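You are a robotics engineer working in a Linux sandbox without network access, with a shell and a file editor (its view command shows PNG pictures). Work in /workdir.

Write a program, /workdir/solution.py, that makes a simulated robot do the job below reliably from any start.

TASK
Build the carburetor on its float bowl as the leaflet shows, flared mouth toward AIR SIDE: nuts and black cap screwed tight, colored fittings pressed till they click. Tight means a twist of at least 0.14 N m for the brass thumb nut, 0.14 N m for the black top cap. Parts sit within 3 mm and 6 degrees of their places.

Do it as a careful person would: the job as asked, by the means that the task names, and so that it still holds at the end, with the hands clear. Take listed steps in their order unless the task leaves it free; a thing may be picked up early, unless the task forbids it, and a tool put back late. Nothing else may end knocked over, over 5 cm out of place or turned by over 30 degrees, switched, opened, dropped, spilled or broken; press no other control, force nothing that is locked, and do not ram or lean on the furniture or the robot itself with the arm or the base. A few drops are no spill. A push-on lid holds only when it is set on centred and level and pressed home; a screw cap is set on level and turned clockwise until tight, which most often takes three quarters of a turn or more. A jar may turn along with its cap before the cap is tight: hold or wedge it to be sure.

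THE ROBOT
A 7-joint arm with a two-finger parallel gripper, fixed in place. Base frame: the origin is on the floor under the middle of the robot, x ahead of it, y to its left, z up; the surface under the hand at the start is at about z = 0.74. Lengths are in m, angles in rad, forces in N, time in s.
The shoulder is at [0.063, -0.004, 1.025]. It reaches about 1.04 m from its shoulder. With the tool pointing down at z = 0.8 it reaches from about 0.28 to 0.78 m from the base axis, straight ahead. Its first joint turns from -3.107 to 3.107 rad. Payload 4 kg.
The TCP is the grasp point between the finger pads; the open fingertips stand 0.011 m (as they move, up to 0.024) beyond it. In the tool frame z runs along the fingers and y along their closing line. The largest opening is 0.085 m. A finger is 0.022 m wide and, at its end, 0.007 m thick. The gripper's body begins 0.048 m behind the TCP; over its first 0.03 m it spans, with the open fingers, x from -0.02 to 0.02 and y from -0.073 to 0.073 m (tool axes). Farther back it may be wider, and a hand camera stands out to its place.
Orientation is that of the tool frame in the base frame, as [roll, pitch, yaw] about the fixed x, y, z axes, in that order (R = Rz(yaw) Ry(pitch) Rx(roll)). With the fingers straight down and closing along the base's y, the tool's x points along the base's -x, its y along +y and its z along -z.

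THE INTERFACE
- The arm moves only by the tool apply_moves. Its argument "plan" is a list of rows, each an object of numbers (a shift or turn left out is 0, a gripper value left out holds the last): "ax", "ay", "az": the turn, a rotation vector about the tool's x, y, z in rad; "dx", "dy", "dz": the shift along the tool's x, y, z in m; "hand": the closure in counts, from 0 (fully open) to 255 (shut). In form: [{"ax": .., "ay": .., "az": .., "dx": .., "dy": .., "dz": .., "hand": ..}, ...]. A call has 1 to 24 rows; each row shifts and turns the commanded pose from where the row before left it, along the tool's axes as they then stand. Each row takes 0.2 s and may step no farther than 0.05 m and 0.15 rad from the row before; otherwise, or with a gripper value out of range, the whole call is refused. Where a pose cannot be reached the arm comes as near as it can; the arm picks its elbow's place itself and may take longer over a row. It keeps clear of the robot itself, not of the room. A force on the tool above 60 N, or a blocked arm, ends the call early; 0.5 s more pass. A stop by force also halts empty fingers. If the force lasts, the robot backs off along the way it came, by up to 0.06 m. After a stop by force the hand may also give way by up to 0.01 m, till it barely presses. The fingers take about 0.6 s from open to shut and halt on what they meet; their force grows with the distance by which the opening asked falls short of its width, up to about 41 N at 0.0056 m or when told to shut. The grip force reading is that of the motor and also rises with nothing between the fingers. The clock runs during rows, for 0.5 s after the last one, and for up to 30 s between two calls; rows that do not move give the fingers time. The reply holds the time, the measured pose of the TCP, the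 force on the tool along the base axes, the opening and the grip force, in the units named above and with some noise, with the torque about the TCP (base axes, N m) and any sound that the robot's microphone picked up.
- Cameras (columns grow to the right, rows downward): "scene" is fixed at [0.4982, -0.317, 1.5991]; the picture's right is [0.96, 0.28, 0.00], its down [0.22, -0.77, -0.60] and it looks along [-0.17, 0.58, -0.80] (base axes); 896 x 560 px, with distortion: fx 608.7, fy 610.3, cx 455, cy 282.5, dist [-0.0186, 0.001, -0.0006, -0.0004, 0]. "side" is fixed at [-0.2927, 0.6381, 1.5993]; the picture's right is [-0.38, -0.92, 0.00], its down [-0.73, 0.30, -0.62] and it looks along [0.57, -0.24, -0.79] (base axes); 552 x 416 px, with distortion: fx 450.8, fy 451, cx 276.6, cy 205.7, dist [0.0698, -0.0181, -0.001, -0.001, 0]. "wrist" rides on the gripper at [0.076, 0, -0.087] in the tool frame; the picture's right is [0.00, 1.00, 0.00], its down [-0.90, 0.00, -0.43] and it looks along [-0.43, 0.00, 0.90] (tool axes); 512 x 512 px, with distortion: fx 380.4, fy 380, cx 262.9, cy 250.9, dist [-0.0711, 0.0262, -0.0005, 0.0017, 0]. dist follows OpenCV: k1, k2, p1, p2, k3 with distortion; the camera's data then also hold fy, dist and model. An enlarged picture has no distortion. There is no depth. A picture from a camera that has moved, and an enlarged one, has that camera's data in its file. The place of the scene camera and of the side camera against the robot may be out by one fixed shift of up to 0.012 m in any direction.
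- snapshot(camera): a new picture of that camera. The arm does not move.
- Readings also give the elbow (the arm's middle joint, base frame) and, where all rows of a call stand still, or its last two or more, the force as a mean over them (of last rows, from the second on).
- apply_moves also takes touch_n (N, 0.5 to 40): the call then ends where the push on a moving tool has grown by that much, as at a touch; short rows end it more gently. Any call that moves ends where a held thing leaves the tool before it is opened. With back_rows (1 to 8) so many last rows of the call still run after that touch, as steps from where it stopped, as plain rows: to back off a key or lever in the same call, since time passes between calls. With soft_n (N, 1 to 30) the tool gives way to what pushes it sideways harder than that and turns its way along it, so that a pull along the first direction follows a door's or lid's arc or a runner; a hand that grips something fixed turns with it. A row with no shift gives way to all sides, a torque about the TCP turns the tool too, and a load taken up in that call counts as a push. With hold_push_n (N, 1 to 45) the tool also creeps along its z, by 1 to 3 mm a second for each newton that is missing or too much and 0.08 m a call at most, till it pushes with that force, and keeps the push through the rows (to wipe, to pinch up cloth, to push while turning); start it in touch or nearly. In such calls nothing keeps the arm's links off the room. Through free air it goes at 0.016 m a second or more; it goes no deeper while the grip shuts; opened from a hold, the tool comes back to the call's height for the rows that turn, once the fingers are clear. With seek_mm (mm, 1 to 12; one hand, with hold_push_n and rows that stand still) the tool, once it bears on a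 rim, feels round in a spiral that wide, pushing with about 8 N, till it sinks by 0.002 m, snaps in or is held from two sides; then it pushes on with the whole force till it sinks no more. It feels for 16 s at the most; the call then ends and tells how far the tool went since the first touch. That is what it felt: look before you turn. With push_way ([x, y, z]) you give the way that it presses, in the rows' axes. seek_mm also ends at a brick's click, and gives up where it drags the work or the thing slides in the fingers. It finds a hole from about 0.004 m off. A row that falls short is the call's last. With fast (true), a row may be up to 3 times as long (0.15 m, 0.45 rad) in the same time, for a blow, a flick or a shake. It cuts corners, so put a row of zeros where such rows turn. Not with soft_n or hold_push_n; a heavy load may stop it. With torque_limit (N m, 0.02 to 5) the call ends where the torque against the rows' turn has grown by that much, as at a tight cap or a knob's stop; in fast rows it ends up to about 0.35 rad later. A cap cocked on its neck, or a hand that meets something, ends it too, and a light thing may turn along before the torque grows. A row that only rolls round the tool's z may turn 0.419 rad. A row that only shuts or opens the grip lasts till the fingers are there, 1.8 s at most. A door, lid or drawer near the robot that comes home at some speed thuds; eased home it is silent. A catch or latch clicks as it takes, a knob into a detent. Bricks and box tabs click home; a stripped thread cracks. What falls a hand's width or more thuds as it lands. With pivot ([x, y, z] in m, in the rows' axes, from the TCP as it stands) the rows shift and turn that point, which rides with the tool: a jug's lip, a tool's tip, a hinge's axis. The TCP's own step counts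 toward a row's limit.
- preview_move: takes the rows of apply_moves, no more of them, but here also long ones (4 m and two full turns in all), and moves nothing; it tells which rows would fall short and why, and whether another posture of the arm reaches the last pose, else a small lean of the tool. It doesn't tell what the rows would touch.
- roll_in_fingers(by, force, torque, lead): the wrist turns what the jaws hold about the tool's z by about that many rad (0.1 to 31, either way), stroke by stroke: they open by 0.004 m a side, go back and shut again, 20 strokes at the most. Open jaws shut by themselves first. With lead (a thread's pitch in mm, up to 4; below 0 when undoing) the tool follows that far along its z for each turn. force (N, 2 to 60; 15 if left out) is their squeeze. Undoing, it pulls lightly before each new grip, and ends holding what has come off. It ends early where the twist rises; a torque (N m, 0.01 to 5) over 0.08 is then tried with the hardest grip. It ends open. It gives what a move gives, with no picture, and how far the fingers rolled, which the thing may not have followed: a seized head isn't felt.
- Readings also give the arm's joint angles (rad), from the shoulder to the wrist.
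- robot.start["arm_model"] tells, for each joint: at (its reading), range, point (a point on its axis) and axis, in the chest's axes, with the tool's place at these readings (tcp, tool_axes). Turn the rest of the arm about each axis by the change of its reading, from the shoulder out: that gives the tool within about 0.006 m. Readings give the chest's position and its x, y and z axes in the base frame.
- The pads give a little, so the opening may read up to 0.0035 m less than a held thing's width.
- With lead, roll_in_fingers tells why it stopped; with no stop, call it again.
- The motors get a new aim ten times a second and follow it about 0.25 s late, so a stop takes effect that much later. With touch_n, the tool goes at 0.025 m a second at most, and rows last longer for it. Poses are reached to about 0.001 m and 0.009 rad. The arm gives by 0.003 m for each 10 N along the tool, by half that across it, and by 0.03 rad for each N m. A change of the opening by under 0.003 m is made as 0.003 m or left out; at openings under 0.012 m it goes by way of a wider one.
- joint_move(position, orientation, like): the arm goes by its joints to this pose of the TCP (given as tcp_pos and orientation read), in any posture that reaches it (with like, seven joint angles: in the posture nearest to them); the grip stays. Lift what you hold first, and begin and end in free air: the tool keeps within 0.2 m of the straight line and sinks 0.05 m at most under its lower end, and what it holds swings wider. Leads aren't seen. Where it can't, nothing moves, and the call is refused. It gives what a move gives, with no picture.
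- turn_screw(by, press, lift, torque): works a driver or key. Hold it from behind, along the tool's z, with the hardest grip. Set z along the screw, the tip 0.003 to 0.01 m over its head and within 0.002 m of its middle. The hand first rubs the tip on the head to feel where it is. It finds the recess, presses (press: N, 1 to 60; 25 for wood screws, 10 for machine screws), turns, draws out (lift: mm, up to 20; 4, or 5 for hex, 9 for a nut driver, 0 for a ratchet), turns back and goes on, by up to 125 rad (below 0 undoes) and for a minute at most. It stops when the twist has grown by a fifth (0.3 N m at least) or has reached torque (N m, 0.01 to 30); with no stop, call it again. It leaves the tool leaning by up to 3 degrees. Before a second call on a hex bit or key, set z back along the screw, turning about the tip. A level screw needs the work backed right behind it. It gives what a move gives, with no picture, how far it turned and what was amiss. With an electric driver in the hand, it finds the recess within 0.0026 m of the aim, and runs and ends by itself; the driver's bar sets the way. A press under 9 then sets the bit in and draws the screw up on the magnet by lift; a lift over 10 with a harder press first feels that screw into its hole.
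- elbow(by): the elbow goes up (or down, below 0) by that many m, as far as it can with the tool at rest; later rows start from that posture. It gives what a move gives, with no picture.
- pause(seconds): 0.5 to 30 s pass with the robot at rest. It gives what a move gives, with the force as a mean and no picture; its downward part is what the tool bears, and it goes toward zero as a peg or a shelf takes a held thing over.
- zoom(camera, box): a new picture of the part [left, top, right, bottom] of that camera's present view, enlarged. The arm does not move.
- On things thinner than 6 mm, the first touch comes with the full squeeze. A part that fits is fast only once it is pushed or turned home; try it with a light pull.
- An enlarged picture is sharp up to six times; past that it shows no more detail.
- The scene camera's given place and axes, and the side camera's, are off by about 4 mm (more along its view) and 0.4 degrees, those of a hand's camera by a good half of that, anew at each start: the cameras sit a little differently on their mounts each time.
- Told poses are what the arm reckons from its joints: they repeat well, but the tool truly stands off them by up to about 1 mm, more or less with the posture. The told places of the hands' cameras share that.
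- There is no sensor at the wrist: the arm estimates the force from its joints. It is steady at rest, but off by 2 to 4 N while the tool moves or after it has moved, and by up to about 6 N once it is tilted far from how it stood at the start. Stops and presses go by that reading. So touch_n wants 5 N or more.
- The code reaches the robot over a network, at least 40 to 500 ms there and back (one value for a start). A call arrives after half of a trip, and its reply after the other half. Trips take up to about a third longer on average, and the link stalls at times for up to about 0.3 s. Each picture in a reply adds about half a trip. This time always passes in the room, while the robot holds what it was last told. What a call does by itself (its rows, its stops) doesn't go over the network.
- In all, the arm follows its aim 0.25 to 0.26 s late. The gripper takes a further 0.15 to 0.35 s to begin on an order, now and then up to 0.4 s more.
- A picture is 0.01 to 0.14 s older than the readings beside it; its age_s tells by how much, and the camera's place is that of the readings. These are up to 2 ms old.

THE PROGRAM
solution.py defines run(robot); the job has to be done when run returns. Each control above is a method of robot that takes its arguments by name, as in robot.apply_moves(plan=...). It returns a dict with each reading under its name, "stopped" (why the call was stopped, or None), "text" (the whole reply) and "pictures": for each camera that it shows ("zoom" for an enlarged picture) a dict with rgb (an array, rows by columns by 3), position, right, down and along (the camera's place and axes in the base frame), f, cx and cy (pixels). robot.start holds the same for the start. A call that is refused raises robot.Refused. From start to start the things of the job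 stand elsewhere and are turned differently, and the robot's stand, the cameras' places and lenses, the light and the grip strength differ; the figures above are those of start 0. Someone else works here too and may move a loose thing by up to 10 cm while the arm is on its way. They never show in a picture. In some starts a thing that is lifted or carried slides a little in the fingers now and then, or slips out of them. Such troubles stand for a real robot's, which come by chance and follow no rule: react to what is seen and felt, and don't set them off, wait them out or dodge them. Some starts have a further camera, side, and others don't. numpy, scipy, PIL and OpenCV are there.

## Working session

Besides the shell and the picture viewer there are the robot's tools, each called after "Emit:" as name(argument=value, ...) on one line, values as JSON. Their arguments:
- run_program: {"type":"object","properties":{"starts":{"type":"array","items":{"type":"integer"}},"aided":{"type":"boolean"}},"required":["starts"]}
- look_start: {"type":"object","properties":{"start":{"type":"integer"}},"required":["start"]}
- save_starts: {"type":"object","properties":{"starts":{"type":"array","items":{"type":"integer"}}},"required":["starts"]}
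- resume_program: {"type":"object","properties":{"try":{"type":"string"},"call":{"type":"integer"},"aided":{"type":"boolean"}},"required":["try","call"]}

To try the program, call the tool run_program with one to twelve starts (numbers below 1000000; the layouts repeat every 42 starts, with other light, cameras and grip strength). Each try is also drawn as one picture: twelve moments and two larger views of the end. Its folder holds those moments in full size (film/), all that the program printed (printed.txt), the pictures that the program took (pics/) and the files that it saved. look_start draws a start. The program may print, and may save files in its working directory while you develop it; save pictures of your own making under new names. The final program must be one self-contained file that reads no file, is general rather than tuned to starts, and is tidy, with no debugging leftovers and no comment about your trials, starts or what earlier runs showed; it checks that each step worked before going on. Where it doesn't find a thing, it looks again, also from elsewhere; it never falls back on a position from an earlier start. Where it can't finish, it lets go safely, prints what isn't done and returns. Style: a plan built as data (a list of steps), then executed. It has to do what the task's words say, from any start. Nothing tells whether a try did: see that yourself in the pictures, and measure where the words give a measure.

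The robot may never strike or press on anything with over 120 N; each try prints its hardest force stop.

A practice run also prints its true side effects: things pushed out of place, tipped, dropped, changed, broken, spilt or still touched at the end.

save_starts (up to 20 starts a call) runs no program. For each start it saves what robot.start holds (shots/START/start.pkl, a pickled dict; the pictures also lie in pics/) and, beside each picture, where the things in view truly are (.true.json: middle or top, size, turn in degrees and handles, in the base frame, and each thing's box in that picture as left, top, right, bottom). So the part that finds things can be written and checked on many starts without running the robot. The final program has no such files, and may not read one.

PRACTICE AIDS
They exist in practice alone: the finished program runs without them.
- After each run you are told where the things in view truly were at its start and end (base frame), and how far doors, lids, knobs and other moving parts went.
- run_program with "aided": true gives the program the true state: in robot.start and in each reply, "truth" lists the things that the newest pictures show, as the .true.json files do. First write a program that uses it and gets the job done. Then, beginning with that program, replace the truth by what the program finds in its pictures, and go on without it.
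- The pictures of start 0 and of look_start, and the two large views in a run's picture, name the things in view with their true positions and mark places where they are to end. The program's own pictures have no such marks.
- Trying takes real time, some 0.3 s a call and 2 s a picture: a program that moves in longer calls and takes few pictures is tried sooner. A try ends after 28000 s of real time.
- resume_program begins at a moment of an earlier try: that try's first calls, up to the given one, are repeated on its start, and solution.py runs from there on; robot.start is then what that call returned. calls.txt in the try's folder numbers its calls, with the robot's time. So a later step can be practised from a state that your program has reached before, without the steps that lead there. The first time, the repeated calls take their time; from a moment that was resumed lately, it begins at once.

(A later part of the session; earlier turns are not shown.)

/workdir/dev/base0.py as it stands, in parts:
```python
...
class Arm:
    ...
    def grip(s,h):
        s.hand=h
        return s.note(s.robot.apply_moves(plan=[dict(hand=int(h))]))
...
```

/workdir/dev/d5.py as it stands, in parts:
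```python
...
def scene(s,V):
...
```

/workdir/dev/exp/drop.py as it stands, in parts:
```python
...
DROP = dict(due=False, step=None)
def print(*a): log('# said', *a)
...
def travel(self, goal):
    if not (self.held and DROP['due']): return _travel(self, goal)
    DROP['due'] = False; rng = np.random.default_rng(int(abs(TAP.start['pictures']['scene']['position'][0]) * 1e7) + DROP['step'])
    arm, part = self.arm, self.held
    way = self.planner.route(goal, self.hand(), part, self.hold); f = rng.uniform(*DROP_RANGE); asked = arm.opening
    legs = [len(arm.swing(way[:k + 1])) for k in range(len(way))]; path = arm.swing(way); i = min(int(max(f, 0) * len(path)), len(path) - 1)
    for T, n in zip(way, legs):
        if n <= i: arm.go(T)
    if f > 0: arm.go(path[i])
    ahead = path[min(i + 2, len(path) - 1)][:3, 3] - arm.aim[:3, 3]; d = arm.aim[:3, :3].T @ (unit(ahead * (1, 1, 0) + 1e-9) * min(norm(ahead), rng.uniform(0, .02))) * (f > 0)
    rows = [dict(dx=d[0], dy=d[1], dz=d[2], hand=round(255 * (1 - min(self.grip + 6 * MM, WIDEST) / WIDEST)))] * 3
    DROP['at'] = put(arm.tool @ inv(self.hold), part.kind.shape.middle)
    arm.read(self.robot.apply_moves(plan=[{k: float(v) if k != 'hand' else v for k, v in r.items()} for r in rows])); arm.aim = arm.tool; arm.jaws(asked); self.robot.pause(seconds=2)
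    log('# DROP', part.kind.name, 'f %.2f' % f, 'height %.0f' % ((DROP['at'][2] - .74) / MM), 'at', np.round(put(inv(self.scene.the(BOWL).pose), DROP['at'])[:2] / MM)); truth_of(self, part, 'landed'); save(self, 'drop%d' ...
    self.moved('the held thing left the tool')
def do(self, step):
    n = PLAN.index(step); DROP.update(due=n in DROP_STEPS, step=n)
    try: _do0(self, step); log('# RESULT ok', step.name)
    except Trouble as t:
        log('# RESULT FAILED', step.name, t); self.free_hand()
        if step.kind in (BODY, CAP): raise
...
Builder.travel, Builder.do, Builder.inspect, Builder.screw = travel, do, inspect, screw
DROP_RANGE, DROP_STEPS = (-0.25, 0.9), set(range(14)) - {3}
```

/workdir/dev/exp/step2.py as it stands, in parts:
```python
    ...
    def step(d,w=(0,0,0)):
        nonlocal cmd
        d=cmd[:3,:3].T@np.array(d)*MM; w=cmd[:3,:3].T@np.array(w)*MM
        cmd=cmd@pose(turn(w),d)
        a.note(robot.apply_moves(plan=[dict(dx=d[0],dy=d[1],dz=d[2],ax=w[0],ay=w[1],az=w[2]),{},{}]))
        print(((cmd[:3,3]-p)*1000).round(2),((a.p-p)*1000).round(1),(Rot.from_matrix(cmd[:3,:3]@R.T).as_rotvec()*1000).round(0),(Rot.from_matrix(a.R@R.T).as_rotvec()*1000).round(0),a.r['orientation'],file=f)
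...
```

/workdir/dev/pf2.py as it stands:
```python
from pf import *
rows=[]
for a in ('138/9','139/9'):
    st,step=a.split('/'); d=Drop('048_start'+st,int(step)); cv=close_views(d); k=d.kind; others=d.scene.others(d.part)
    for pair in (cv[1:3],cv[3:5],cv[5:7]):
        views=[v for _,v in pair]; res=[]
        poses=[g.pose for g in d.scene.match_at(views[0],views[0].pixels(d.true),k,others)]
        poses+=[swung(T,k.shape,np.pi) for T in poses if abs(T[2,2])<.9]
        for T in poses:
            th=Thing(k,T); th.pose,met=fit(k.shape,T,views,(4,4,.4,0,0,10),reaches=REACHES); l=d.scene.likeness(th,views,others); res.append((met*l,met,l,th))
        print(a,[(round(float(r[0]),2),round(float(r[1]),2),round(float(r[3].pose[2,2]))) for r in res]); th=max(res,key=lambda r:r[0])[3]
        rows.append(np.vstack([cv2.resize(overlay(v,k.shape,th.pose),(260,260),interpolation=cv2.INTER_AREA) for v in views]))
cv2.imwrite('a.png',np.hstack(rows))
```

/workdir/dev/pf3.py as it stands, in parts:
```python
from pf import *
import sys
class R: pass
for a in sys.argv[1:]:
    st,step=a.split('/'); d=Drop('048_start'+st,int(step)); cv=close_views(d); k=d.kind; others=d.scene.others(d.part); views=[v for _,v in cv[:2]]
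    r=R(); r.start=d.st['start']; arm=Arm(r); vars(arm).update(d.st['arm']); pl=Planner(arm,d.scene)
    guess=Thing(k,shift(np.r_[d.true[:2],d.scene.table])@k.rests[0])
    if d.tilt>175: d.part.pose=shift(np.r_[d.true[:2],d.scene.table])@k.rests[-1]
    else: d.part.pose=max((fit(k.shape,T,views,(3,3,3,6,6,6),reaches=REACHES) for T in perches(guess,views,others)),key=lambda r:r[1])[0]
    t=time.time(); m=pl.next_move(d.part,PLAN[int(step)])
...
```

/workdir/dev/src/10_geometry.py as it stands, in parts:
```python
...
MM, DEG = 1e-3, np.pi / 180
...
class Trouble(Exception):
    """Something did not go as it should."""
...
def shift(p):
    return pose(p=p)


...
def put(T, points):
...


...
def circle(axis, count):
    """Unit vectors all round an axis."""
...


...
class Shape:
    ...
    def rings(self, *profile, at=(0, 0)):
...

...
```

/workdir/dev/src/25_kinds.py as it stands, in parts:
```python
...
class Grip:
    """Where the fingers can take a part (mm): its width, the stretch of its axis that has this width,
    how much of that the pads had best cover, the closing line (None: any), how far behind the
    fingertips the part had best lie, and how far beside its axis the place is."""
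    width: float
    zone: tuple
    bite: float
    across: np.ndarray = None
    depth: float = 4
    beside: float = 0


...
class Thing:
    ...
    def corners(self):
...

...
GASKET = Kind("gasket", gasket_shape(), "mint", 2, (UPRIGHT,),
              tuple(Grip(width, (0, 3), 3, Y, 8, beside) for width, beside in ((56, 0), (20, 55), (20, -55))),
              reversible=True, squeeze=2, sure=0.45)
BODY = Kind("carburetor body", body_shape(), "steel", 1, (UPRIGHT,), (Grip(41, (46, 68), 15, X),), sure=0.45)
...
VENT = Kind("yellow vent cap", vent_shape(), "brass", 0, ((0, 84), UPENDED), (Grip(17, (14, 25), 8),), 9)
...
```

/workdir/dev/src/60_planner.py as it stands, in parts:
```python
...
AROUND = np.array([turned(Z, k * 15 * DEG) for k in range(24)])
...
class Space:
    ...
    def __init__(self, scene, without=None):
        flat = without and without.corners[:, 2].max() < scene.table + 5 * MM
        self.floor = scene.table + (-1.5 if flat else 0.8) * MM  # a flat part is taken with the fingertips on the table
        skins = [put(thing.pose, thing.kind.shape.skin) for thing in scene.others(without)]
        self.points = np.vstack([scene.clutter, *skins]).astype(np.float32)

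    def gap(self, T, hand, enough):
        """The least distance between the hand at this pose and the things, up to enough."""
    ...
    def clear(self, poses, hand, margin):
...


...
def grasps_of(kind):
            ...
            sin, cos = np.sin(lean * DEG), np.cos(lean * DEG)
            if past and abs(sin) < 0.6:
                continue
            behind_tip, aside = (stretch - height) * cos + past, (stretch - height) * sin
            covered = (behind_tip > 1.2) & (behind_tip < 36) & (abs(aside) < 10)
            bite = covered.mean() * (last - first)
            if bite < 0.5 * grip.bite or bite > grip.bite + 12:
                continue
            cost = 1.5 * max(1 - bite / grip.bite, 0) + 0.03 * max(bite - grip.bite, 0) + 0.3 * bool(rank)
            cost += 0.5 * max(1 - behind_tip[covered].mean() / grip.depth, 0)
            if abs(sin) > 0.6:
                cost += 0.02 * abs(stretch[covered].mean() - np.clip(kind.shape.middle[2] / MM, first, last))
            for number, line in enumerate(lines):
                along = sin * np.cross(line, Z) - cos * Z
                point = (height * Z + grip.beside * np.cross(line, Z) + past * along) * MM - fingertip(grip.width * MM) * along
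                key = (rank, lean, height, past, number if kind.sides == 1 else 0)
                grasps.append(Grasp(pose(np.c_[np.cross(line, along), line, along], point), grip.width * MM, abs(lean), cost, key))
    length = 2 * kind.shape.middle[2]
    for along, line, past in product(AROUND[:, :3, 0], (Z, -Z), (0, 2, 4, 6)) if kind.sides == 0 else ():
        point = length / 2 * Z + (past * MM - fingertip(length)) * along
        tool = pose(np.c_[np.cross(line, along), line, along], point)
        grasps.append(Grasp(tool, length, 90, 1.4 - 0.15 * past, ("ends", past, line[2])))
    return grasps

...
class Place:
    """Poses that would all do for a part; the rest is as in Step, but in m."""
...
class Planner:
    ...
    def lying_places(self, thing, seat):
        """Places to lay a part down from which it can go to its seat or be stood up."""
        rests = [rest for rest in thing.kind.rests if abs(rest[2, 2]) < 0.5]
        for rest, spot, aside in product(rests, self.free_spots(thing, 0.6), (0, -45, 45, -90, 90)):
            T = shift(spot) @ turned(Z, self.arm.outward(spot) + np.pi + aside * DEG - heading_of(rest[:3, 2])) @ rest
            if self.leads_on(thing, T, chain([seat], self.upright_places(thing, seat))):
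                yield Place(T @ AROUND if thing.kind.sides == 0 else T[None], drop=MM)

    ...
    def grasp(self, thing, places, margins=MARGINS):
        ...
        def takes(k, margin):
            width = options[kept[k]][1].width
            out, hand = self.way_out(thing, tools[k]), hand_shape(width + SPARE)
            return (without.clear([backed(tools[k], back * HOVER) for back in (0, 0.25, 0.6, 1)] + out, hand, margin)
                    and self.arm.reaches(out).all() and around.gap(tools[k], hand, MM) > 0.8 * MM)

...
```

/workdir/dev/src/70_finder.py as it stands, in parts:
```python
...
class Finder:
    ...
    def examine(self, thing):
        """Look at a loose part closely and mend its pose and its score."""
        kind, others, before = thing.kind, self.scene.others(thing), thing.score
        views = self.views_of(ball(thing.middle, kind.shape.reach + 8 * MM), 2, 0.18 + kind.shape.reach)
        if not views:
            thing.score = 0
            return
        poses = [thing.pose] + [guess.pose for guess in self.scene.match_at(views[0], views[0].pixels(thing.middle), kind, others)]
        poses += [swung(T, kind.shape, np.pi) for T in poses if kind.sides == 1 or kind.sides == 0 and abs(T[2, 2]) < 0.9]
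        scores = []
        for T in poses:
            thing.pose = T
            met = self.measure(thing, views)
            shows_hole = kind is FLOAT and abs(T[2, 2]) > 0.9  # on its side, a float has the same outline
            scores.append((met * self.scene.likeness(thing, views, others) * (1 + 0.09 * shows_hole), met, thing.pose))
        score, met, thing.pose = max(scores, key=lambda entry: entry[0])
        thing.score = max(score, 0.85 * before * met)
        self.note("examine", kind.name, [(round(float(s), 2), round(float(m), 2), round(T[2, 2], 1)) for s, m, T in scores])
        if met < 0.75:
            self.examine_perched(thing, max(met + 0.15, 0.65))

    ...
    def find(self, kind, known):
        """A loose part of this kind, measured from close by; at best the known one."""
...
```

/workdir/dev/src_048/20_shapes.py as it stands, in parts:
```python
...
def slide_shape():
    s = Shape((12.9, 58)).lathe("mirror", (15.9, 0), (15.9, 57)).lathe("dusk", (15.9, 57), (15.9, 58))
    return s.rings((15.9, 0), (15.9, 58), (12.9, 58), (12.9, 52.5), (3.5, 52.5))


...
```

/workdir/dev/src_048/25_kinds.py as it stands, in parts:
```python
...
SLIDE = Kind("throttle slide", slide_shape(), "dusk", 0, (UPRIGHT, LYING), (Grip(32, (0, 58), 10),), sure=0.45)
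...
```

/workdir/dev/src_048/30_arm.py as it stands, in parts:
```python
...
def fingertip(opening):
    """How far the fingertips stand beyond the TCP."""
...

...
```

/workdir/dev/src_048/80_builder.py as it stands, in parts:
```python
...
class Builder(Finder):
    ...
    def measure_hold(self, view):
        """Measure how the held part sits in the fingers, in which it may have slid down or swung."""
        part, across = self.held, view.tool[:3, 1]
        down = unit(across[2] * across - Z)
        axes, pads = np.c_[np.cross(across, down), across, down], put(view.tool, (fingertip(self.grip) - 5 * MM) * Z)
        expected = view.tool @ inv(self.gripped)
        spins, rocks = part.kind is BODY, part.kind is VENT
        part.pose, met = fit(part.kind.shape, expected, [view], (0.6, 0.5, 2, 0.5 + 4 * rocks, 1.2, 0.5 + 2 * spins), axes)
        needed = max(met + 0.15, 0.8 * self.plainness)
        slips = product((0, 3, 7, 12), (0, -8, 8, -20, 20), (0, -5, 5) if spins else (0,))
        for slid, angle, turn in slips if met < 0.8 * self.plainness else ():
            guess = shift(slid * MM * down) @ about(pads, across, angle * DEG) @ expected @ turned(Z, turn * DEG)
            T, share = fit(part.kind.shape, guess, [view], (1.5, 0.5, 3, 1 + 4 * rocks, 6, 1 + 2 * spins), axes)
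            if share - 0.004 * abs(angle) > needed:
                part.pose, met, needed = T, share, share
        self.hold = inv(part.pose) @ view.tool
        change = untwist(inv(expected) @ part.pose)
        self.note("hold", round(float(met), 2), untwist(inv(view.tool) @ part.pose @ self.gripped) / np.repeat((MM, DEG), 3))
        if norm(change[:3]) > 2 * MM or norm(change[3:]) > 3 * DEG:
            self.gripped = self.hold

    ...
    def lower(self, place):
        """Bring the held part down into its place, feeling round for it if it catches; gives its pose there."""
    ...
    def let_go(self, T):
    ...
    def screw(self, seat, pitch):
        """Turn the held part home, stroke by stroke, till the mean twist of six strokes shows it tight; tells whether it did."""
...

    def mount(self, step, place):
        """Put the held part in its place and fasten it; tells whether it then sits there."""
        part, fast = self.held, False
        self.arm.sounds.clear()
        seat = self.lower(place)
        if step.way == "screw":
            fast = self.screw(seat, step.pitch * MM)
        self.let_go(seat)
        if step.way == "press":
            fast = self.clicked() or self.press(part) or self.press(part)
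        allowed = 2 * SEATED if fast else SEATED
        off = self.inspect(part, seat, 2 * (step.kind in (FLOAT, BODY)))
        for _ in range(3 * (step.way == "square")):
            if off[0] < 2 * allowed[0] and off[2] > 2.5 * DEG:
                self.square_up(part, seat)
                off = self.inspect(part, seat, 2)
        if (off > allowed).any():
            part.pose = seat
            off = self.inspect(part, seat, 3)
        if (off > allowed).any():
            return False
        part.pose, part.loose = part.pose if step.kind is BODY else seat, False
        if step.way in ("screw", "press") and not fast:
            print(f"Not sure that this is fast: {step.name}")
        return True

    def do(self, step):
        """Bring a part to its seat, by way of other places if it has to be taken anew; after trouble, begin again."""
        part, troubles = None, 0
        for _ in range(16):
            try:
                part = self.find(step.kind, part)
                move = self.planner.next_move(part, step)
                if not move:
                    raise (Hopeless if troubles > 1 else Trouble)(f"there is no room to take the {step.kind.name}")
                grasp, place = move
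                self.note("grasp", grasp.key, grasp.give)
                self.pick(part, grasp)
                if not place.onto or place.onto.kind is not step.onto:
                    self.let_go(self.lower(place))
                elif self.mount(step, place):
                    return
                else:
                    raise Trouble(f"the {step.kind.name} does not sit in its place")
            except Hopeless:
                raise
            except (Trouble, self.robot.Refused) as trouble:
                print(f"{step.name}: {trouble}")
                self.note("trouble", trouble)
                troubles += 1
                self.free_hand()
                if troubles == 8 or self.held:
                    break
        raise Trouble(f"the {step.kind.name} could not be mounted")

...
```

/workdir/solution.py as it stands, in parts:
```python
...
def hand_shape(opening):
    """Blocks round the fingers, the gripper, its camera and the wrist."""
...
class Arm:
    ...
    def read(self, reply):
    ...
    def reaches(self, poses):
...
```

View /workdir/dev/a.png

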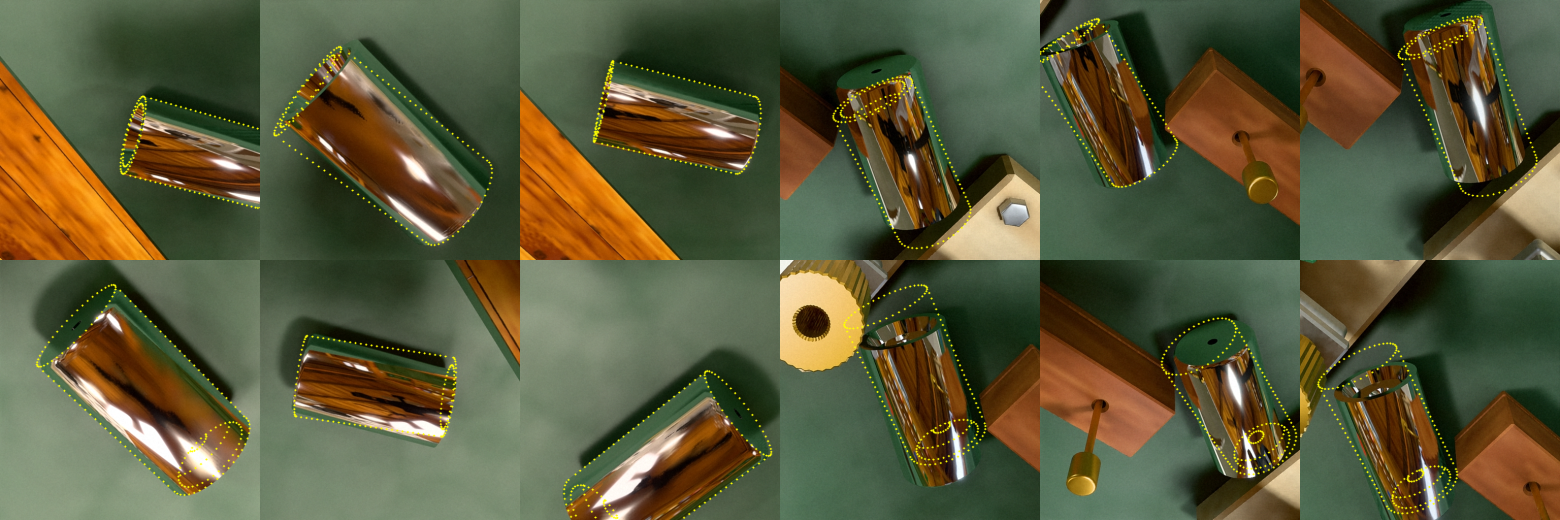

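```bash
cd /workdir; python3 - <<'E'
import sys; sys.path.insert(0,'dev'); from sub import sub
sub('20_shapes.py','return s.rings((15.9, 0), (15.9, 58),','return s.rings((2, 0), (15.9, 0), (15.9, 58),')
sub('70_finder.py','''        scores = []
        for T in poses:
            thing.pose = T
''','''        poses += [shift(4 * MM * way) @ T for T in poses if kind is SLIDE and abs(T[2, 2]) < 0.5 for way in circle(Z, 8)]
        scores = []
        for T in poses:
            thing.pose = T
''','''[(round(float(s), 2), round(float(m), 2), round(T[2, 2], 1)) for s, m, T in scores])''','''[(round(float(s), 2), round(float(m), 2), round(T[2, 2], 1)) for s, m, T in scores][:6], score, met)''')
sub('60_planner.py','yield Place(T @ AROUND if thing.kind.sides == 0 else T[None], drop=MM)','yield Place(T @ AROUND if thing.kind.sides == 0 else T[None], drop=5 * MM)')
E
cd dev; sed -i 's/^        for T in poses:/        poses+=[shift(4*MM*w)@T for T in poses if abs(T[2,2])<.5 for w in circle(Z,8)]\n        for T in poses:/; s/for r in res\]); th/for r in sorted(res,key=lambda r:-r[0])[:6]],[round(float(r[3].pose[0,2]),1) for r in sorted(res,key=lambda r:-r[0])[:6]]); th/' pf2.py; python3 pf2.py; python3 pf3.py 139/7 141/8 142/7 144/8 | sed 's/np.float[0-9]*//g'
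```

```text
138/9 [(0.53, 0.79, 0), (0.5, 0.73, 0), (0.33, 0.49, 0), (0.32, 0.48, 0), (0.31, 0.47, 0), (0.31, 0.46, 0)] [-1.0, 1.0, 1.0, -1.0, -1.0, -1.0]
138/9 [(0.36, 0.51, 0), (0.33, 0.47, 0), (0.32, 0.46, 0), (0.31, 0.44, 0), (0.3, 0.44, 0), (0.3, 0.43, 0)] [-1.0, 1.0, 1.0, 1.0, -1.0, -1.0]
138/9 [(0.47, 0.72, 0), (0.46, 0.7, 0), (0.46, 0.69, 0), (0.45, 0.68, 0), (0.45, 0.68, 0), (0.44, 0.66, 0)] [-1.0, -1.0, 1.0, -1.0, 1.0, 1.0]
139/9 [(0.32, 0.45, 0), (0.31, 0.46, 0), (0.31, 0.45, 0), (0.31, 0.44, 0), (0.3, 0.45, 0), (0.3, 0.44, 0)] [0.3, 0.3, 0.3, 0.3, 0.3, 0.3]
139/9 [(0.33, 0.5, 0), (0.33, 0.49, 0), (0.33, 0.5, 0), (0.32, 0.48, 0), (0.32, 0.48, 0), (0.31, 0.46, 0)] [-0.4, -0.4, -0.4, -0.4, -0.4, -0.4]
139/9 [(0.37, 0.51, 0), (0.36, 0.51, 0), (0.36, 0.5, 0), (0.36, 0.5, 0), (0.35, 0.49, 0), (0.35, 0.49, 0)] [0.3, 0.3, 0.3, 0.3, 0.3, 0.3]
139/7 blue choke plunger 180.0 ((0, 120, (12.5), 6, 0), None, (-0.0), 'tool lean 60') 5.6s
141/8 yellow vent cap 180.0 ((), None, (-1.0), 'tool lean 0') 4.7s
142/7 blue choke plunger 179.0 ((), None, (-1.0), 'tool lean 0') 12.9s
144/8 yellow vent cap 180.0 ((), None, (-1.0), 'tool lean 15') 2.2s
```

View /workdir/dev/a.png

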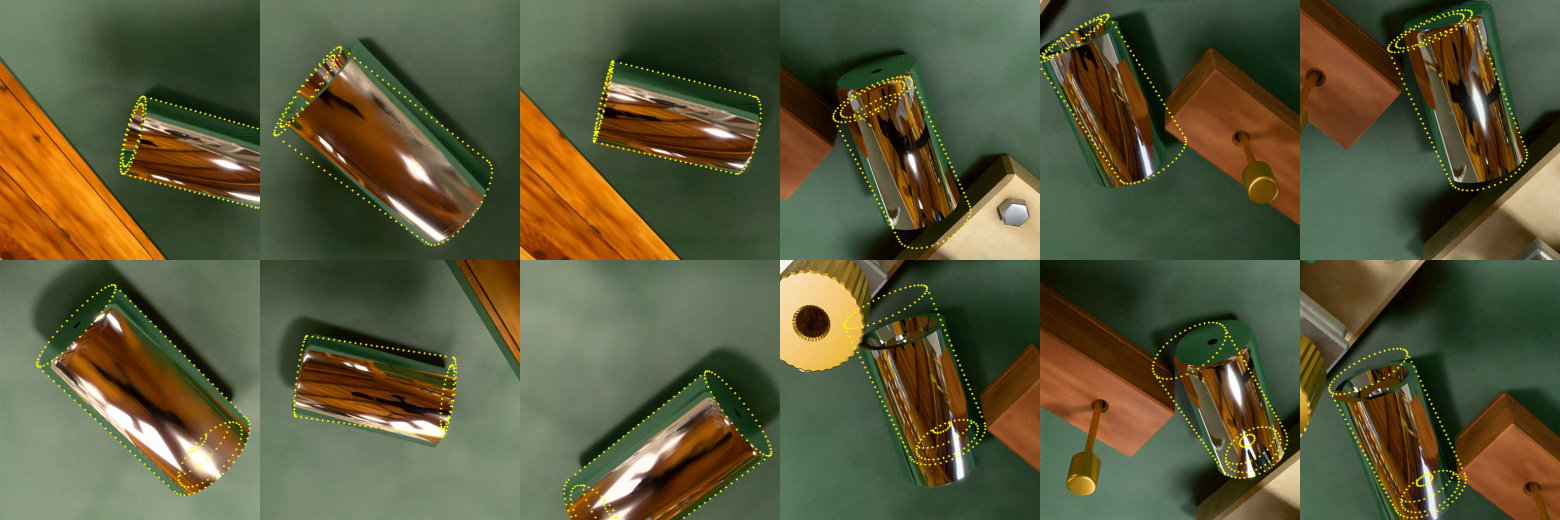

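```bash
cd /workdir; python3 - <<'E'
import sys; sys.path.insert(0,'dev'); from sub import sub
sub('70_finder.py','''        poses += [shift(4 * MM * way) @ T for T in poses if kind is SLIDE and abs(T[2, 2]) < 0.5 for way in circle(Z, 8)]
''','')
s=open('dev/exp/drop.py').read()
s=s.replace("DROP['due'] = False; rng = np.random.default_rng(int(abs(TAP.start['pictures']['scene']['position'][0]) * 1e7) + DROP['step'])","DROP['due'] -= 1; rng = np.random.default_rng(int(abs(TAP.start['pictures']['scene']['position'][0]) * 1e7) + DROP['step'] + 100 * DROP['due'])")
s=s.replace("DROP.update(due=n in DROP_STEPS, step=n)","DROP.update(due=DROP_STEPS.get(n, 0), step=n)")
s=s.replace("DROP_RANGE, DROP_STEPS = (-0.25, 0.9), set(range(14)) - {3}","DROP_RANGE, DROP_STEPS = (0.0, 0.9), {2: 4}")
open('dev/exp/drop.py','w').write(s)
E
python3 dev/mk.py -s 0,1 -l 2 -x dev/exp/drop.py; python3 -c "
import ast;ast.parse(open('solution.py').read())"
```

```text
(no output)
```

Emit:
run_program(starts=[145,121,135,139], aided=true)

```text
start 145: the program ran to its end; ended at 372 s after 157 calls; force stops 0; side effects: none; picture: runs/051_start145/film.png
truly, at the start (base frame, m): black float middle [0.443, -0.049, 0.752], turned 115.0 degrees; black float middle [0.39, 0.052, 0.752], turned -21.0 degrees; green bowl gasket middle [0.383, 0.181, 0.755], turned -87.0 degrees; carburetor body middle [0.556, 0.178, 0.779], turned -26.0 degrees; throttle slide middle [0.343, -0.368, 0.769], turned 168.0 degrees; brass jet needle middle [0.551, -0.331, 0.778], turned -90.0 degrees; slide spring middle [0.453, -0.256, 0.752], turned -159.0 degrees; brass thumb nut middle [0.578, -0.042, 0.751], turned 163.0 degrees; brass thumb nut middle [0.428, -0.159, 0.751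], turned -92.0 degrees; black top cap middle [0.427, -0.338, 0.758], turned 122.0 degrees; red cable boot middle [0.397, -0.609, 0.748], turned -127.0 degrees; blue choke plunger middle [0.49, -0.445, 0.748], turned -90.0 degrees; yellow vent cap middle [0.55, -0.45, 0.773], turned -90.0 degrees; white fuel inlet middle [0.55, -0.51, 0.779], turned -90.0 degrees
truly, at the end (base frame, m): black float middle [0.443, -0.049, 0.752], turned 115.0 degrees; black float middle [0.39, 0.052, 0.752], turned -21.0 degrees; green bowl gasket middle [0.489, -0.159, 0.754], turned 90.0 degrees; carburetor body middle [0.556, 0.178, 0.779], turned -26.0 degrees; throttle slide middle [0.343, -0.368, 0.769], turned 168.0 degrees; brass jet needle middle [0.551, -0.331, 0.778], turned -90.0 degrees; slide spring middle [0.452, -0.257, 0.752], turned -159.0 degrees; brass thumb nut middle [0.578, -0.042, 0.751], turned 163.0 degrees; brass thumb nut middle [0.425, -0.159, 0.751], turned -180.0 degrees; black top cap middle [0.427, -0.338, 0.758], turned 122.0 degrees; red cable boot middle [0.397, -0.609, 0.748], turned -127.0 degrees; blue choke plunger middle [0.49, -0.445, 0.748], turned -90.0 degrees; yellow vent cap middle [0.55, -0.45, 0.773], turned -90.0 degrees; white fuel inlet middle [0.55, -0.51, 0.779], turned -90.0 degrees; tip-up leaflet middle [0.771, -0.405, 0.873], turned 90.0 degrees; carburetor leaflet middle [0.774, 0.074, 0.873], turned -88.0 degrees

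start 121: the program ran to its end; ended at 514 s after 193 calls; force stops 0; side effects: none; picture: runs/051_start121/film.png
truly, at the start (base frame, m): black float middle [0.24, 0.754, 0.752], turned -139.0 degrees; black float middle [0.37, 0.685, 0.752], turned -15.0 degrees; green bowl gasket middle [0.141, 0.537, 0.755], turned -45.0 degrees; carburetor body middle [0.394, 0.528, 0.779], turned -84.0 degrees; throttle slide middle [0.859, 0.103, 0.769], turned 20.0 degrees; brass jet needle middle [0.623, 0.298, 0.778], turned -45.0 degrees; slide spring middle [0.561, 0.231, 0.752], turned 142.0 degrees; brass thumb nut middle [0.048, 0.541, 0.751], turned 53.0 degrees; brass thumb nut middle [0.224, 0.35, 0.751], turned 178.0 degrees; black top cap middle [0.64, 0.194, 0.758], turned 47.0 degrees; red cable boot middle [0.74, 0.072, 0.748], turned 15.0 degrees; blue choke plunger middle [0.478, 0.262, 0.748], turned -100.0 degrees; yellow vent cap middle [0.707, 0.212, 0.773], turned -45.0 degrees; white fuel inlet middle [0.75, 0.17, 0.779], turned -45.0 degrees
truly, at the end (base frame, m): black float middle [0.24, 0.754, 0.752], turned -139.0 degrees; black float middle [0.37, 0.685, 0.752], turned -15.0 degrees; green bowl gasket middle [0.506, 0.414, 0.793], turned 135.0 degrees; carburetor body middle [0.394, 0.528, 0.779], turned -84.0 degrees; throttle slide middle [0.859, 0.103, 0.769], turned 20.0 degrees; slide spring middle [0.561, 0.231, 0.752], turned 142.0 degrees; brass thumb nut middle [0.048, 0.541, 0.751], turned 53.0 degrees; brass thumb nut middle [0.224, 0.35, 0.751], turned 178.0 degrees; black top cap middle [0.64, 0.194, 0.758], turned 47.0 degrees; red cable boot middle [0.74, 0.072, 0.748], turned 15.0 degrees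; blue choke plunger middle [0.478, 0.262, 0.748], turned -100.0 degrees; yellow vent cap middle [0.707, 0.212, 0.773], turned -45.0 degrees; white fuel inlet middle [0.75, 0.17, 0.779], turned -45.0 degrees; carburetor leaflet middle [0.496, 0.756, 0.873], turned -45.0 degrees; tip-up leaflet middle [0.832, 0.401, 0.873], turned 135.0 degrees

start 135: the program ran to its end; ended at 748 s after 284 calls; force stops 0; side effects: none; picture: runs/051_start135/film.png
truly, at the start (base frame, m): black float middle [0.457, 0.273, 0.752], turned 68.0 degrees; black float middle [0.336, 0.381, 0.752], turned 151.0 degrees; green bowl gasket middle [0.035, 0.573, 0.755], turned -45.0 degrees; carburetor body middle [0.213, 0.572, 0.779], turned 38.0 degrees; throttle slide middle [0.736, 0.175, 0.769], turned -70.0 degrees; brass jet needle middle [0.517, 0.333, 0.778], turned -45.0 degrees; slide spring middle [0.537, 0.379, 0.752], turned 142.0 degrees; brass thumb nut middle [0.174, 0.436, 0.751], turned 115.0 degrees; brass thumb nut middle [0.199, 0.696, 0.751], turned 111.0 degrees; black top cap middle [0.483, 0.108, 0.758], turned -67.0 degrees; red cable boot middle [0.238, 0.261, 0.748], turned 140.0 degrees; blue choke plunger middle [0.458, 0.175, 0.748], turned -85.0 degrees; yellow vent cap middle [0.601, 0.247, 0.773], turned -45.0 degrees; white fuel inlet middle [0.643, 0.205, 0.779], turned -45.0 degrees
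truly, at the end (base frame, m): black float middle [0.457, 0.273, 0.752], turned 68.0 degrees; black float middle [0.336, 0.381, 0.752], turned 151.0 degrees; green bowl gasket middle [0.4, 0.449, 0.793], turned -45.0 degrees; carburetor body middle [0.302, 0.565, 0.779], turned 36.0 degrees; throttle slide middle [0.736, 0.175, 0.769], turned -70.0 degrees; brass jet needle middle [0.517, 0.333, 0.778], turned -45.0 degrees; slide spring middle [0.537, 0.379, 0.752], turned 142.0 degrees; brass thumb nut middle [0.174, 0.436, 0.751], turned 115.0 degrees; brass thumb nut middle [0.199, 0.696, 0.751], turned 111.0 degrees; black top cap middle [0.483, 0.108, 0.758], turned -67.0 degrees; red cable boot middle [0.238, 0.261, 0.748], turned 140.0 degrees; blue choke plunger middle [0.458, 0.175, 0.748], turned -85.0 degrees; yellow vent cap middle [0.601, 0.247, 0.773], turned -45.0 degrees; white fuel inlet middle [0.643, 0.205, 0.779], turned -45.0 degrees; tip-up leaflet middle [0.726, 0.436, 0.873], turned 135.0 degrees; carburetor leaflet middle [0.368, 0.806, 0.873], turned -52.0 degrees

start 139: the program ran to its end; ended at 330 s after 123 calls; force stops 0; side effects: none; picture: runs/051_start139/film.png
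truly, at the start (base frame, m): black float middle [0.509, 0.146, 0.752], turned 115.0 degrees; black float middle [0.34, 0.605, 0.752], turned 121.0 degrees; green bowl gasket middle [0.141, 0.467, 0.755], turned -45.0 degrees; carburetor body middle [0.385, 0.449, 0.779], turned 35.0 degrees; throttle slide middle [0.608, 0.022, 0.769], turned -73.0 degrees; brass jet needle middle [0.623, 0.227, 0.778], turned -45.0 degrees; slide spring middle [0.631, -0.084, 0.752], turned 132.0 degrees; brass thumb nut middle [0.417, 0.266, 0.751], turned 148.0 degrees; brass thumb nut middle [0.227, 0.369, 0.751], turned 28.0 degrees; black top cap middle [0.353, 0.175, 0.758], turned -3.0 degrees; red cable boot middle [0.434, 0.125, 0.748], turned 168.0 degrees; blue choke plunger middle [0.675, 0.254, 0.748], turned -95.0 degrees; yellow vent cap middle [0.707, 0.142, 0.773], turned -45.0 degrees; white fuel inlet middle [0.75, 0.099, 0.779], turned -45.0 degrees
truly, at the end (base frame, m): black float middle [0.509, 0.146, 0.752], turned 115.0 degrees; black float middle [0.34, 0.605, 0.752], turned 121.0 degrees; green bowl gasket middle [0.36, 0.378, 0.744], turned -165.0 degrees; carburetor body middle [0.385, 0.449, 0.779], turned 35.0 degrees; throttle slide middle [0.608, 0.022, 0.769], turned -73.0 degrees; brass jet needle middle [0.623, 0.227, 0.778], turned -45.0 degrees; slide spring middle [0.631, -0.084, 0.752], turned 132.0 degrees; brass thumb nut middle [0.417, 0.266, 0.751], turned 148.0 degrees; brass thumb nut middle [0.227, 0.369, 0.751], turned 28.0 degrees; black top cap middle [0.353, 0.175, 0.758], turned -3.0 degrees; red cable boot middle [0.434, 0.125, 0.748], turned 168.0 degrees; blue choke plunger middle [0.675, 0.254, 0.748], turned -95.0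 degrees; yellow vent cap middle [0.707, 0.142, 0.773], turned -45.0 degrees; white fuel inlet middle [0.75, 0.099, 0.779], turned -45.0 degrees; carburetor leaflet middle [0.486, 0.715, 0.873], turned -39.0 degrees
```

```bash
cd /workdir; for s in 145 121 135 139; do echo "#### $s"; grep -E "^# (DROP|landed|grasp|said|RESULT|perched|examine|check)|Trace|Error" runs/051_start$s/log.txt | awk '/perched/{if(p)next;p=1;print;next}{p=0;print}' | cut -c1-150; done
```

```text
#### 145
# said Done: first float on its pin
# said Done: second float on its pin
# examine gasket [(0.67, 0.88, 1.0), (0.67, 0.88, 1.0)] 0.67 0.88
# grasp (0, 0, -6.5, 0, 0) 0
# DROP gasket f 0.79 height 102 at [-91.  -6.]
# landed green bowl gasket [-79.   0.] from drop 13.0 z [-11, 82] tilt 48
# said gasket over the studs: the gasket slipped out of the fingers
# examine gasket [(0.13, 0.37, 1.0), (0.2, 0.4, 1.0)] 0.20 0.40
# perched 0.67 0.88 0.68 35.11
# grasp (2, 0, -6.5, 0, 0) 0
# DROP gasket f 0.86 height 162 at [-4. -1.]
# landed green bowl gasket [ 11. -84.] from drop 85.0 z [0, 3] tilt 0
# said gasket over the studs: the gasket slipped out of the fingers
# examine gasket [(0.71, 0.87, 1.0), (0.71, 0.87, 1.0), (0.18, 0.32, 1.0)] 0.71 0.87
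# grasp (1, 0, -0.5, 0, 0) 0
# DROP gasket f 0.09 height 67 at [ 11. -83.]
# landed green bowl gasket [ 10. -83.] from drop 2.0 z [0, 3] tilt 0
# said gasket over the studs: the gasket slipped out of the fingers
# examine gasket [(0.75, 0.94, 1.0), (0.73, 0.91, 1.0), (0.18, 0.35, 1.0)] 0.75 0.94
# grasp (1, 0, -0.5, 0, 0) 0
# DROP gasket f 0.29 height 101 at [  9. -78.]
# landed green bowl gasket [ -6. -61.] from drop 23.0 z [0, 28] tilt 26
# said gasket over the studs: the gasket slipped out of the fingers
# examine gasket [(0.25, 0.41, 1.0), (0.17, 0.31, 1.0), (0.17, 0.32, 1.0)] 0.25 0.41
# perched 0.65 0.85 -0.90 13.31
# RESULT FAILED gasket over the studs there is no room to take the gasket
# said Done: gasket over the studs
#### 121
# said Done: first float on its pin
# said Done: second float on its pin
# examine gasket [(0.68, 0.9, 1.0), (0.68, 0.89, 1.0)] 0.68 0.90
# grasp (0, 0, -6.5, 0, 0) 0
# DROP gasket f 0.59 height 107 at [-172.  -47.]
# landed green bowl gasket [-162.  -59.] from drop 16.0 z [0, 94] tilt 38
# said gasket over the studs: the gasket slipped out of the fingers
# examine gasket [(0.08, 0.36, 1.0), (0.13, 0.34, 1.0), (0.1, 0.23, 1.0)] 0.13 0.34
# perched 0.64 0.79 0.79 46.83
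# grasp (0, 30, -3.5, 0, 0) 0
# DROP gasket f 0.39 height 123 at [-107.  -43.]
# landed green bowl gasket [-103.  -40.] from drop 5.0 z [0, 84] tilt 33
# said gasket over the studs: the gasket slipped out of the fingers
# examine gasket [(0.08, 0.3, 1.0), (0.12, 0.29, 1.0), (0.1, 0.22, 1.0)] 0.12 0.29
# perched 0.46 0.59 -0.83 40.68
# examine gasket [(0.07, 0.23, 1.0), (0.04, 0.13, 1.0), (0.06, 0.17, 1.0)] 0.07 0.23
# perched 0.65 0.85 0.84 41.68
# grasp (2, 30, -3.5, 0, 0) 0
# DROP gasket f 0.52 height 72 at [-33. -53.]
# landed green bowl gasket [-33. -49.] from drop 4.0 z [-4, 86] tilt 34
# said gasket over the studs: the gasket slipped out of the fingers
# examine gasket [(0.07, 0.2, 1.0), (0.09, 0.2, 1.0)] 0.09 0.20
# perched 0.63 0.83 0.83 41.01
# grasp (2, 15, -5.0, 0, 0) 0
# DROP gasket f 0.61 height 108 at [-21. -44.]
# landed green bowl gasket [-10. -84.] from drop 42.0 z [0, 3] tilt 0
# said gasket over the studs: the gasket slipped out of the fingers
# examine gasket [(0.65, 0.85, 1.0), (0.64, 0.84, 1.0), (0.09, 0.18, 1.0)] 0.65 0.85
# grasp (1, 0, -0.5, 0, 0) 0
# check 0.94 [-0.1 -0.7 -0.5  0.   0.5  0.2]
# RESULT ok gasket over the studs
# said Done: gasket over the studs
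#### 135
# said Done: first float on its pin
# said Done: second float on its pin
# examine gasket [(0.65, 0.88, 1.0), (0.65, 0.88, 1.0)] 0.65 0.88
# grasp (0, 0, -6.5, 0, 0) 0
# DROP gasket f 0.08 height 90 at [-348. -166.]
# landed green bowl gasket [-339. -186.] from drop 21.0 z [-3, 32] tilt 14
# said gasket over the studs: the gasket slipped out of the fingers
# examine gasket [(0.24, 0.38, 1.0), (0.23, 0.37, 1.0)] 0.24 0.38
# perched 0.60 0.79 -0.97 14.71
# grasp (0, 15, -3.5, 0, 0) 0
# DROP gasket f 0.80 height 108 at [-69. -15.]
# landed green bowl gasket [-55. -15.] from drop 14.0 z [23, 79] tilt 22
# said gasket over the studs: the gasket slipped out of the fingers
# examine gasket [(0.19, 0.44, 1.0), (0.14, 0.34, 1.0)] 0.19 0.44
# perched 0.59 0.80 0.92 51.21
# grasp (0, 0, -6.5, 0, 0) 0
# DROP gasket f 0.83 height 107 at [-2. -5.]
# landed green bowl gasket [-1.  1.] from drop 6.0 z [52, 55] tilt 0
# said gasket over the studs: the gasket slipped out of the fingers
# examine gasket [(0.1, 0.29, 1.0), (0.0, 0.0, 1.0)] 0.10 0.29
# perched 0.67 0.94 1.00 53.47
# grasp (0, 0, -6.5, 0, 0) 0
# said gasket over the studs: the arm was stopped: stopped in row 6: the arm was blocked (hand on something outside); the commanded pose is now the me
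# examine gasket [(0.09, 0.36, 1.0), (0.0, 0.0, 1.0)] 0.09 0.36
# perched 0.66 0.91 1.00 53.51
# grasp (0, 0, -6.5, 0, 0) 0
# said gasket over the studs: the arm was stopped: stopped in row 6: the arm was blocked (hand on something outside); the commanded pose is now the me
# examine gasket [(0.09, 0.31, 1.0), (0.0, 0.0, 1.0)] 0.09 0.31
# perched 0.68 0.94 1.00 53.46
# grasp (0, 0, -6.5, 0, 0) 0
# said gasket over the studs: the gasket slipped out of the fingers
# examine gasket [(0.08, 0.29, 1.0), (0.0, 0.0, 1.0)] 0.08 0.29
# perched 0.70 0.96 1.00 53.51
# grasp (0, 0, -6.5, 0, 0) 0
# said gasket over the studs: the arm was stopped: stopped in row 6: the arm was blocked (hand on something outside); the commanded pose is now the me
# examine gasket [(0.09, 0.34, 1.0), (0.0, 0.0, 1.0)] 0.09 0.34
# perched 0.68 0.95 -1.00 53.57
# grasp (0, 0, -6.5, 0, 0) 0
# said gasket over the studs: the arm was stopped: stopped in row 6: the arm was blocked (hand on something outside); the commanded pose is now the me
# RESULT FAILED gasket over the studs the gasket could not be mounted
# said Done: gasket over the studs
#### 139
# said Done: first float on its pin
# said Done: second float on its pin
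# examine gasket [(0.67, 0.86, 1.0), (0.67, 0.87, 1.0)] 0.67 0.87
# grasp (0, 0, -6.5, 0, 0) 0
# DROP gasket f 0.36 height 108 at [-266.  -95.]
# landed green bowl gasket [-251.  -86.] from drop 18.0 z [0, 3] tilt 0
# said gasket over the studs: the gasket slipped out of the fingers
# examine gasket [(0.76, 0.93, 1.0), (0.75, 0.92, 1.0), (0.13, 0.3, 1.0)] 0.76 0.93
# grasp (0, 0, -0.5, 0, 0) 0
# DROP gasket f 0.14 height 90 at [-249.  -86.]
# landed green bowl gasket [-249.  -97.] from drop 12.0 z [0, 3] tilt 0
# said gasket over the studs: the gasket slipped out of the fingers
# examine gasket [(0.77, 0.95, 1.0), (0.77, 0.94, 1.0), (0.14, 0.32, 1.0)] 0.77 0.95
# grasp (0, 0, -0.5, 0, 0) 0
# DROP gasket f 0.46 height 101 at [-163.  -44.]
# landed green bowl gasket [-128.  -78.] from drop 48.0 z [0, 8] tilt 5
# said gasket over the studs: the gasket slipped out of the fingers
# examine gasket [(0.52, 0.68, 1.0), (0.5, 0.66, 1.0), (0.16, 0.32, 1.0)] 0.52 0.68
# perched 0.69 0.86 1.00 4.25
# RESULT FAILED gasket over the studs there is no room to take the gasket
# said Done: gasket over the studs
```

```bash
cd /workdir; python3 - <<'E'
import sys; sys.path.insert(0,'dev'); from sub import sub
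sub('25_kinds.py','''and how far beside its axis the place is."""''','''and where the place is beside its axis."""''','''    beside: float = 0
''','''    at: tuple = (0, 0)
''','''              tuple(Grip(width, (0, 3), 3, Y, 8, beside) for width, beside in ((56, 0), (20, 55), (20, -55))),
''','''              tuple(Grip(width, (0, 3), 3, Y, 8, at) for width, *at in ((56, 0, 0), (20, 55, 0), (20, -55, 0), (6, 0, 25), (6, 0, -25))),
''')
sub('60_planner.py','''        flat = without and without.corners[:, 2].max() < scene.table + 5 * MM
        self.floor = scene.table + (-1.5 if flat else 0.8) * MM  # a flat part is taken with the fingertips on the table
''','''        flat = without and without.kind is GASKET  # to take it off the table, the fingertips have to touch that
        self.floor = scene.table + (-1.5 if flat else 0.8) * MM
''','''                along = sin * np.cross(line, Z) - cos * Z
                point = (height * Z + grip.beside * np.cross(line, Z) + past * along) * MM - fingertip(grip.width * MM) * along
''','''                ahead = np.cross(line, Z)
                along = sin * ahead - cos * Z
                point = np.c_[ahead, line, Z] @ (*grip.at, height) * MM + (past * MM - fingertip(grip.width * MM)) * along
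''','0.3 * bool(rank)','0.3 * bool(rank) + 0.6 * bool(grip.at[1])')
sub('80_builder.py','spins, rocks = part.kind is BODY, part.kind is VENT','spins, rocks = part.kind is BODY, part.kind is VENT or self.grip < 8 * MM',
'''    def mount(self, step, place):
        """Put the held part in its place and fasten it; tells whether it then sits there."""
        part, fast = self.held, False
        self.arm.sounds.clear()
        seat = self.lower(place)
        if step.way == "screw":
            fast = self.screw(seat, step.pitch * MM)
        self.let_go(seat)
        if step.way == "press":
''','''    def mount(self, step, place):
        """Put the held part in its place and fasten it."""
        part, seat = self.held, self.lower(place)
        fast = step.way == "screw" and self.screw(seat, step.pitch * MM)
        self.let_go(seat)
        self.finish(step, part, seat, fast)

    def finish(self, step, part, seat, fast=False):
        """Press or square up a part that is on its seat, as the step asks, and make sure that it sits there."""
        if step.way == "press":
''','''        if (off > allowed).any():
            return False
''','''        if (off > allowed).any():
            raise Trouble(f"the {step.kind.name} does not sit in its place")
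''','''            print(f"Not sure that this is fast: {step.name}")
        return True
''','''            print(f"Not sure that this is fast: {step.name}")
''','''                part = self.find(step.kind, part)
                move =''','''                self.arm.sounds.clear()
                part = self.find(step.kind, part)
                for seat in self.planner.seat(step).poses if step.way == "set" else ():
                    if cKDTree(put(seat, step.kind.shape.corners)).query(part.corners)[0].max() < 2.5 * MM:
                        return self.finish(step, part, seat)
                move =''','''                if not place.onto or place.onto.kind is not step.onto:
                    self.let_go(self.lower(place))
                elif self.mount(step, place):
                    return
                else:
                    raise Trouble(f"the {step.kind.name} does not sit in its place")
''','''                if place.onto and place.onto.kind is step.onto:
                    return self.mount(step, place)
                self.let_go(self.lower(place))
''')
E
grep -n "sounds" dev/src/*.py; grep -n "heard" runs/046_start120/log.txt | cut -c1-200 | head -12
```

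```text
dev/src/30_arm.py:63:        self.sounds = []
dev/src/30_arm.py:68:        self.sounds += filter(None, [reply.get("heard")])
dev/src/80_builder.py:141:            self.note("pressed", off / MM, arm.force, arm.sounds)
dev/src/80_builder.py:150:        return any(word in str(self.arm.sounds) for word in ("snap", "click"))
dev/src/80_builder.py:289:                self.arm.sounds.clear()
730:  643 apply {'n': 1} z=149.9 F=[-1.6  0.4 27. ] tz=0.090 w=0.0 g=31  {'heard': 'snap'}
837:  725 apply {'n': 1} z=156.4 F=[-2.2 -2.4 17. ] tz=0.170 w=0.0 g=31  {'heard': 'snap'}
884:  759 apply {'n': 1} z=155.2 F=[-0.9 -1.5 16.5] tz=0.200 w=0.0 g=31  {'heard': 'snap'}
1148:  966 apply {'n': 1} z=200.6 F=[-1.3 -2.3 17.3] tz=0.070 w=0.0 g=31  {'heard': 'snap'}
```

```bash
cd /workdir; python3 - <<'E'
import sys; sys.path.insert(0,'dev'); from sub import sub
sub('80_builder.py','''                self.arm.sounds.clear()
                part = self.find''','''                part = self.find''','''        part, seat = self.held, self.lower(place)
        fast =''','''        self.arm.sounds.clear()
        part, seat = self.held, self.lower(place)
        fast =''')
sub('60_planner.py','''                    and self.arm.reaches(out).all() and around.gap(tools[k], hand, MM) > 0.8 * MM)''','''                    and without.clear([tools[k]], hand_shape(width), 0.8 * MM)
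                    and around.gap(tools[k], hand, MM) > 0.8 * MM and self.arm.reaches(out).all())''')
E
sed -i 's/DROP_RANGE, DROP_STEPS = .*/DROP_RANGE, DROP_STEPS = (0.0, 0.9), {2: 4, 4: 2, 5: 2}/' dev/exp/drop.py
python3 dev/mk.py -s 0,1 -l 5 -x dev/exp/drop.py; python3 -c "
import ast;ast.parse(open('solution.py').read())"; cd dev;  python3 pf3.py 141/2 144/2 139/2 142/2 143/2 | sed 's/np.float[0-9]*//g'
```

```text
141/2 gasket 34.0 ((0, -30, (-3.5), 0, 0), 'float bowl', (1.0), 'tool lean 17') 0.6s
144/2 gasket 15.0 ((4, 0, (-6.5), 0, 0), 'float bowl', (1.0), 'tool lean 15') 0.2s
139/2 gasket 0.0 ((2, 30, (-0.5), 0, 0), 'float bowl', (1.0), 'tool lean 30') 1.0s
142/2 gasket 0.0 ((0, 0, (-0.5), 0, 0), 'float bowl', (1.0), 'tool lean 0') 0.1s
143/2 gasket 0.0 ((0, 0, (-6.5), 0, 0), 'float bowl', (1.0), 'tool lean 0') 0.1s
```

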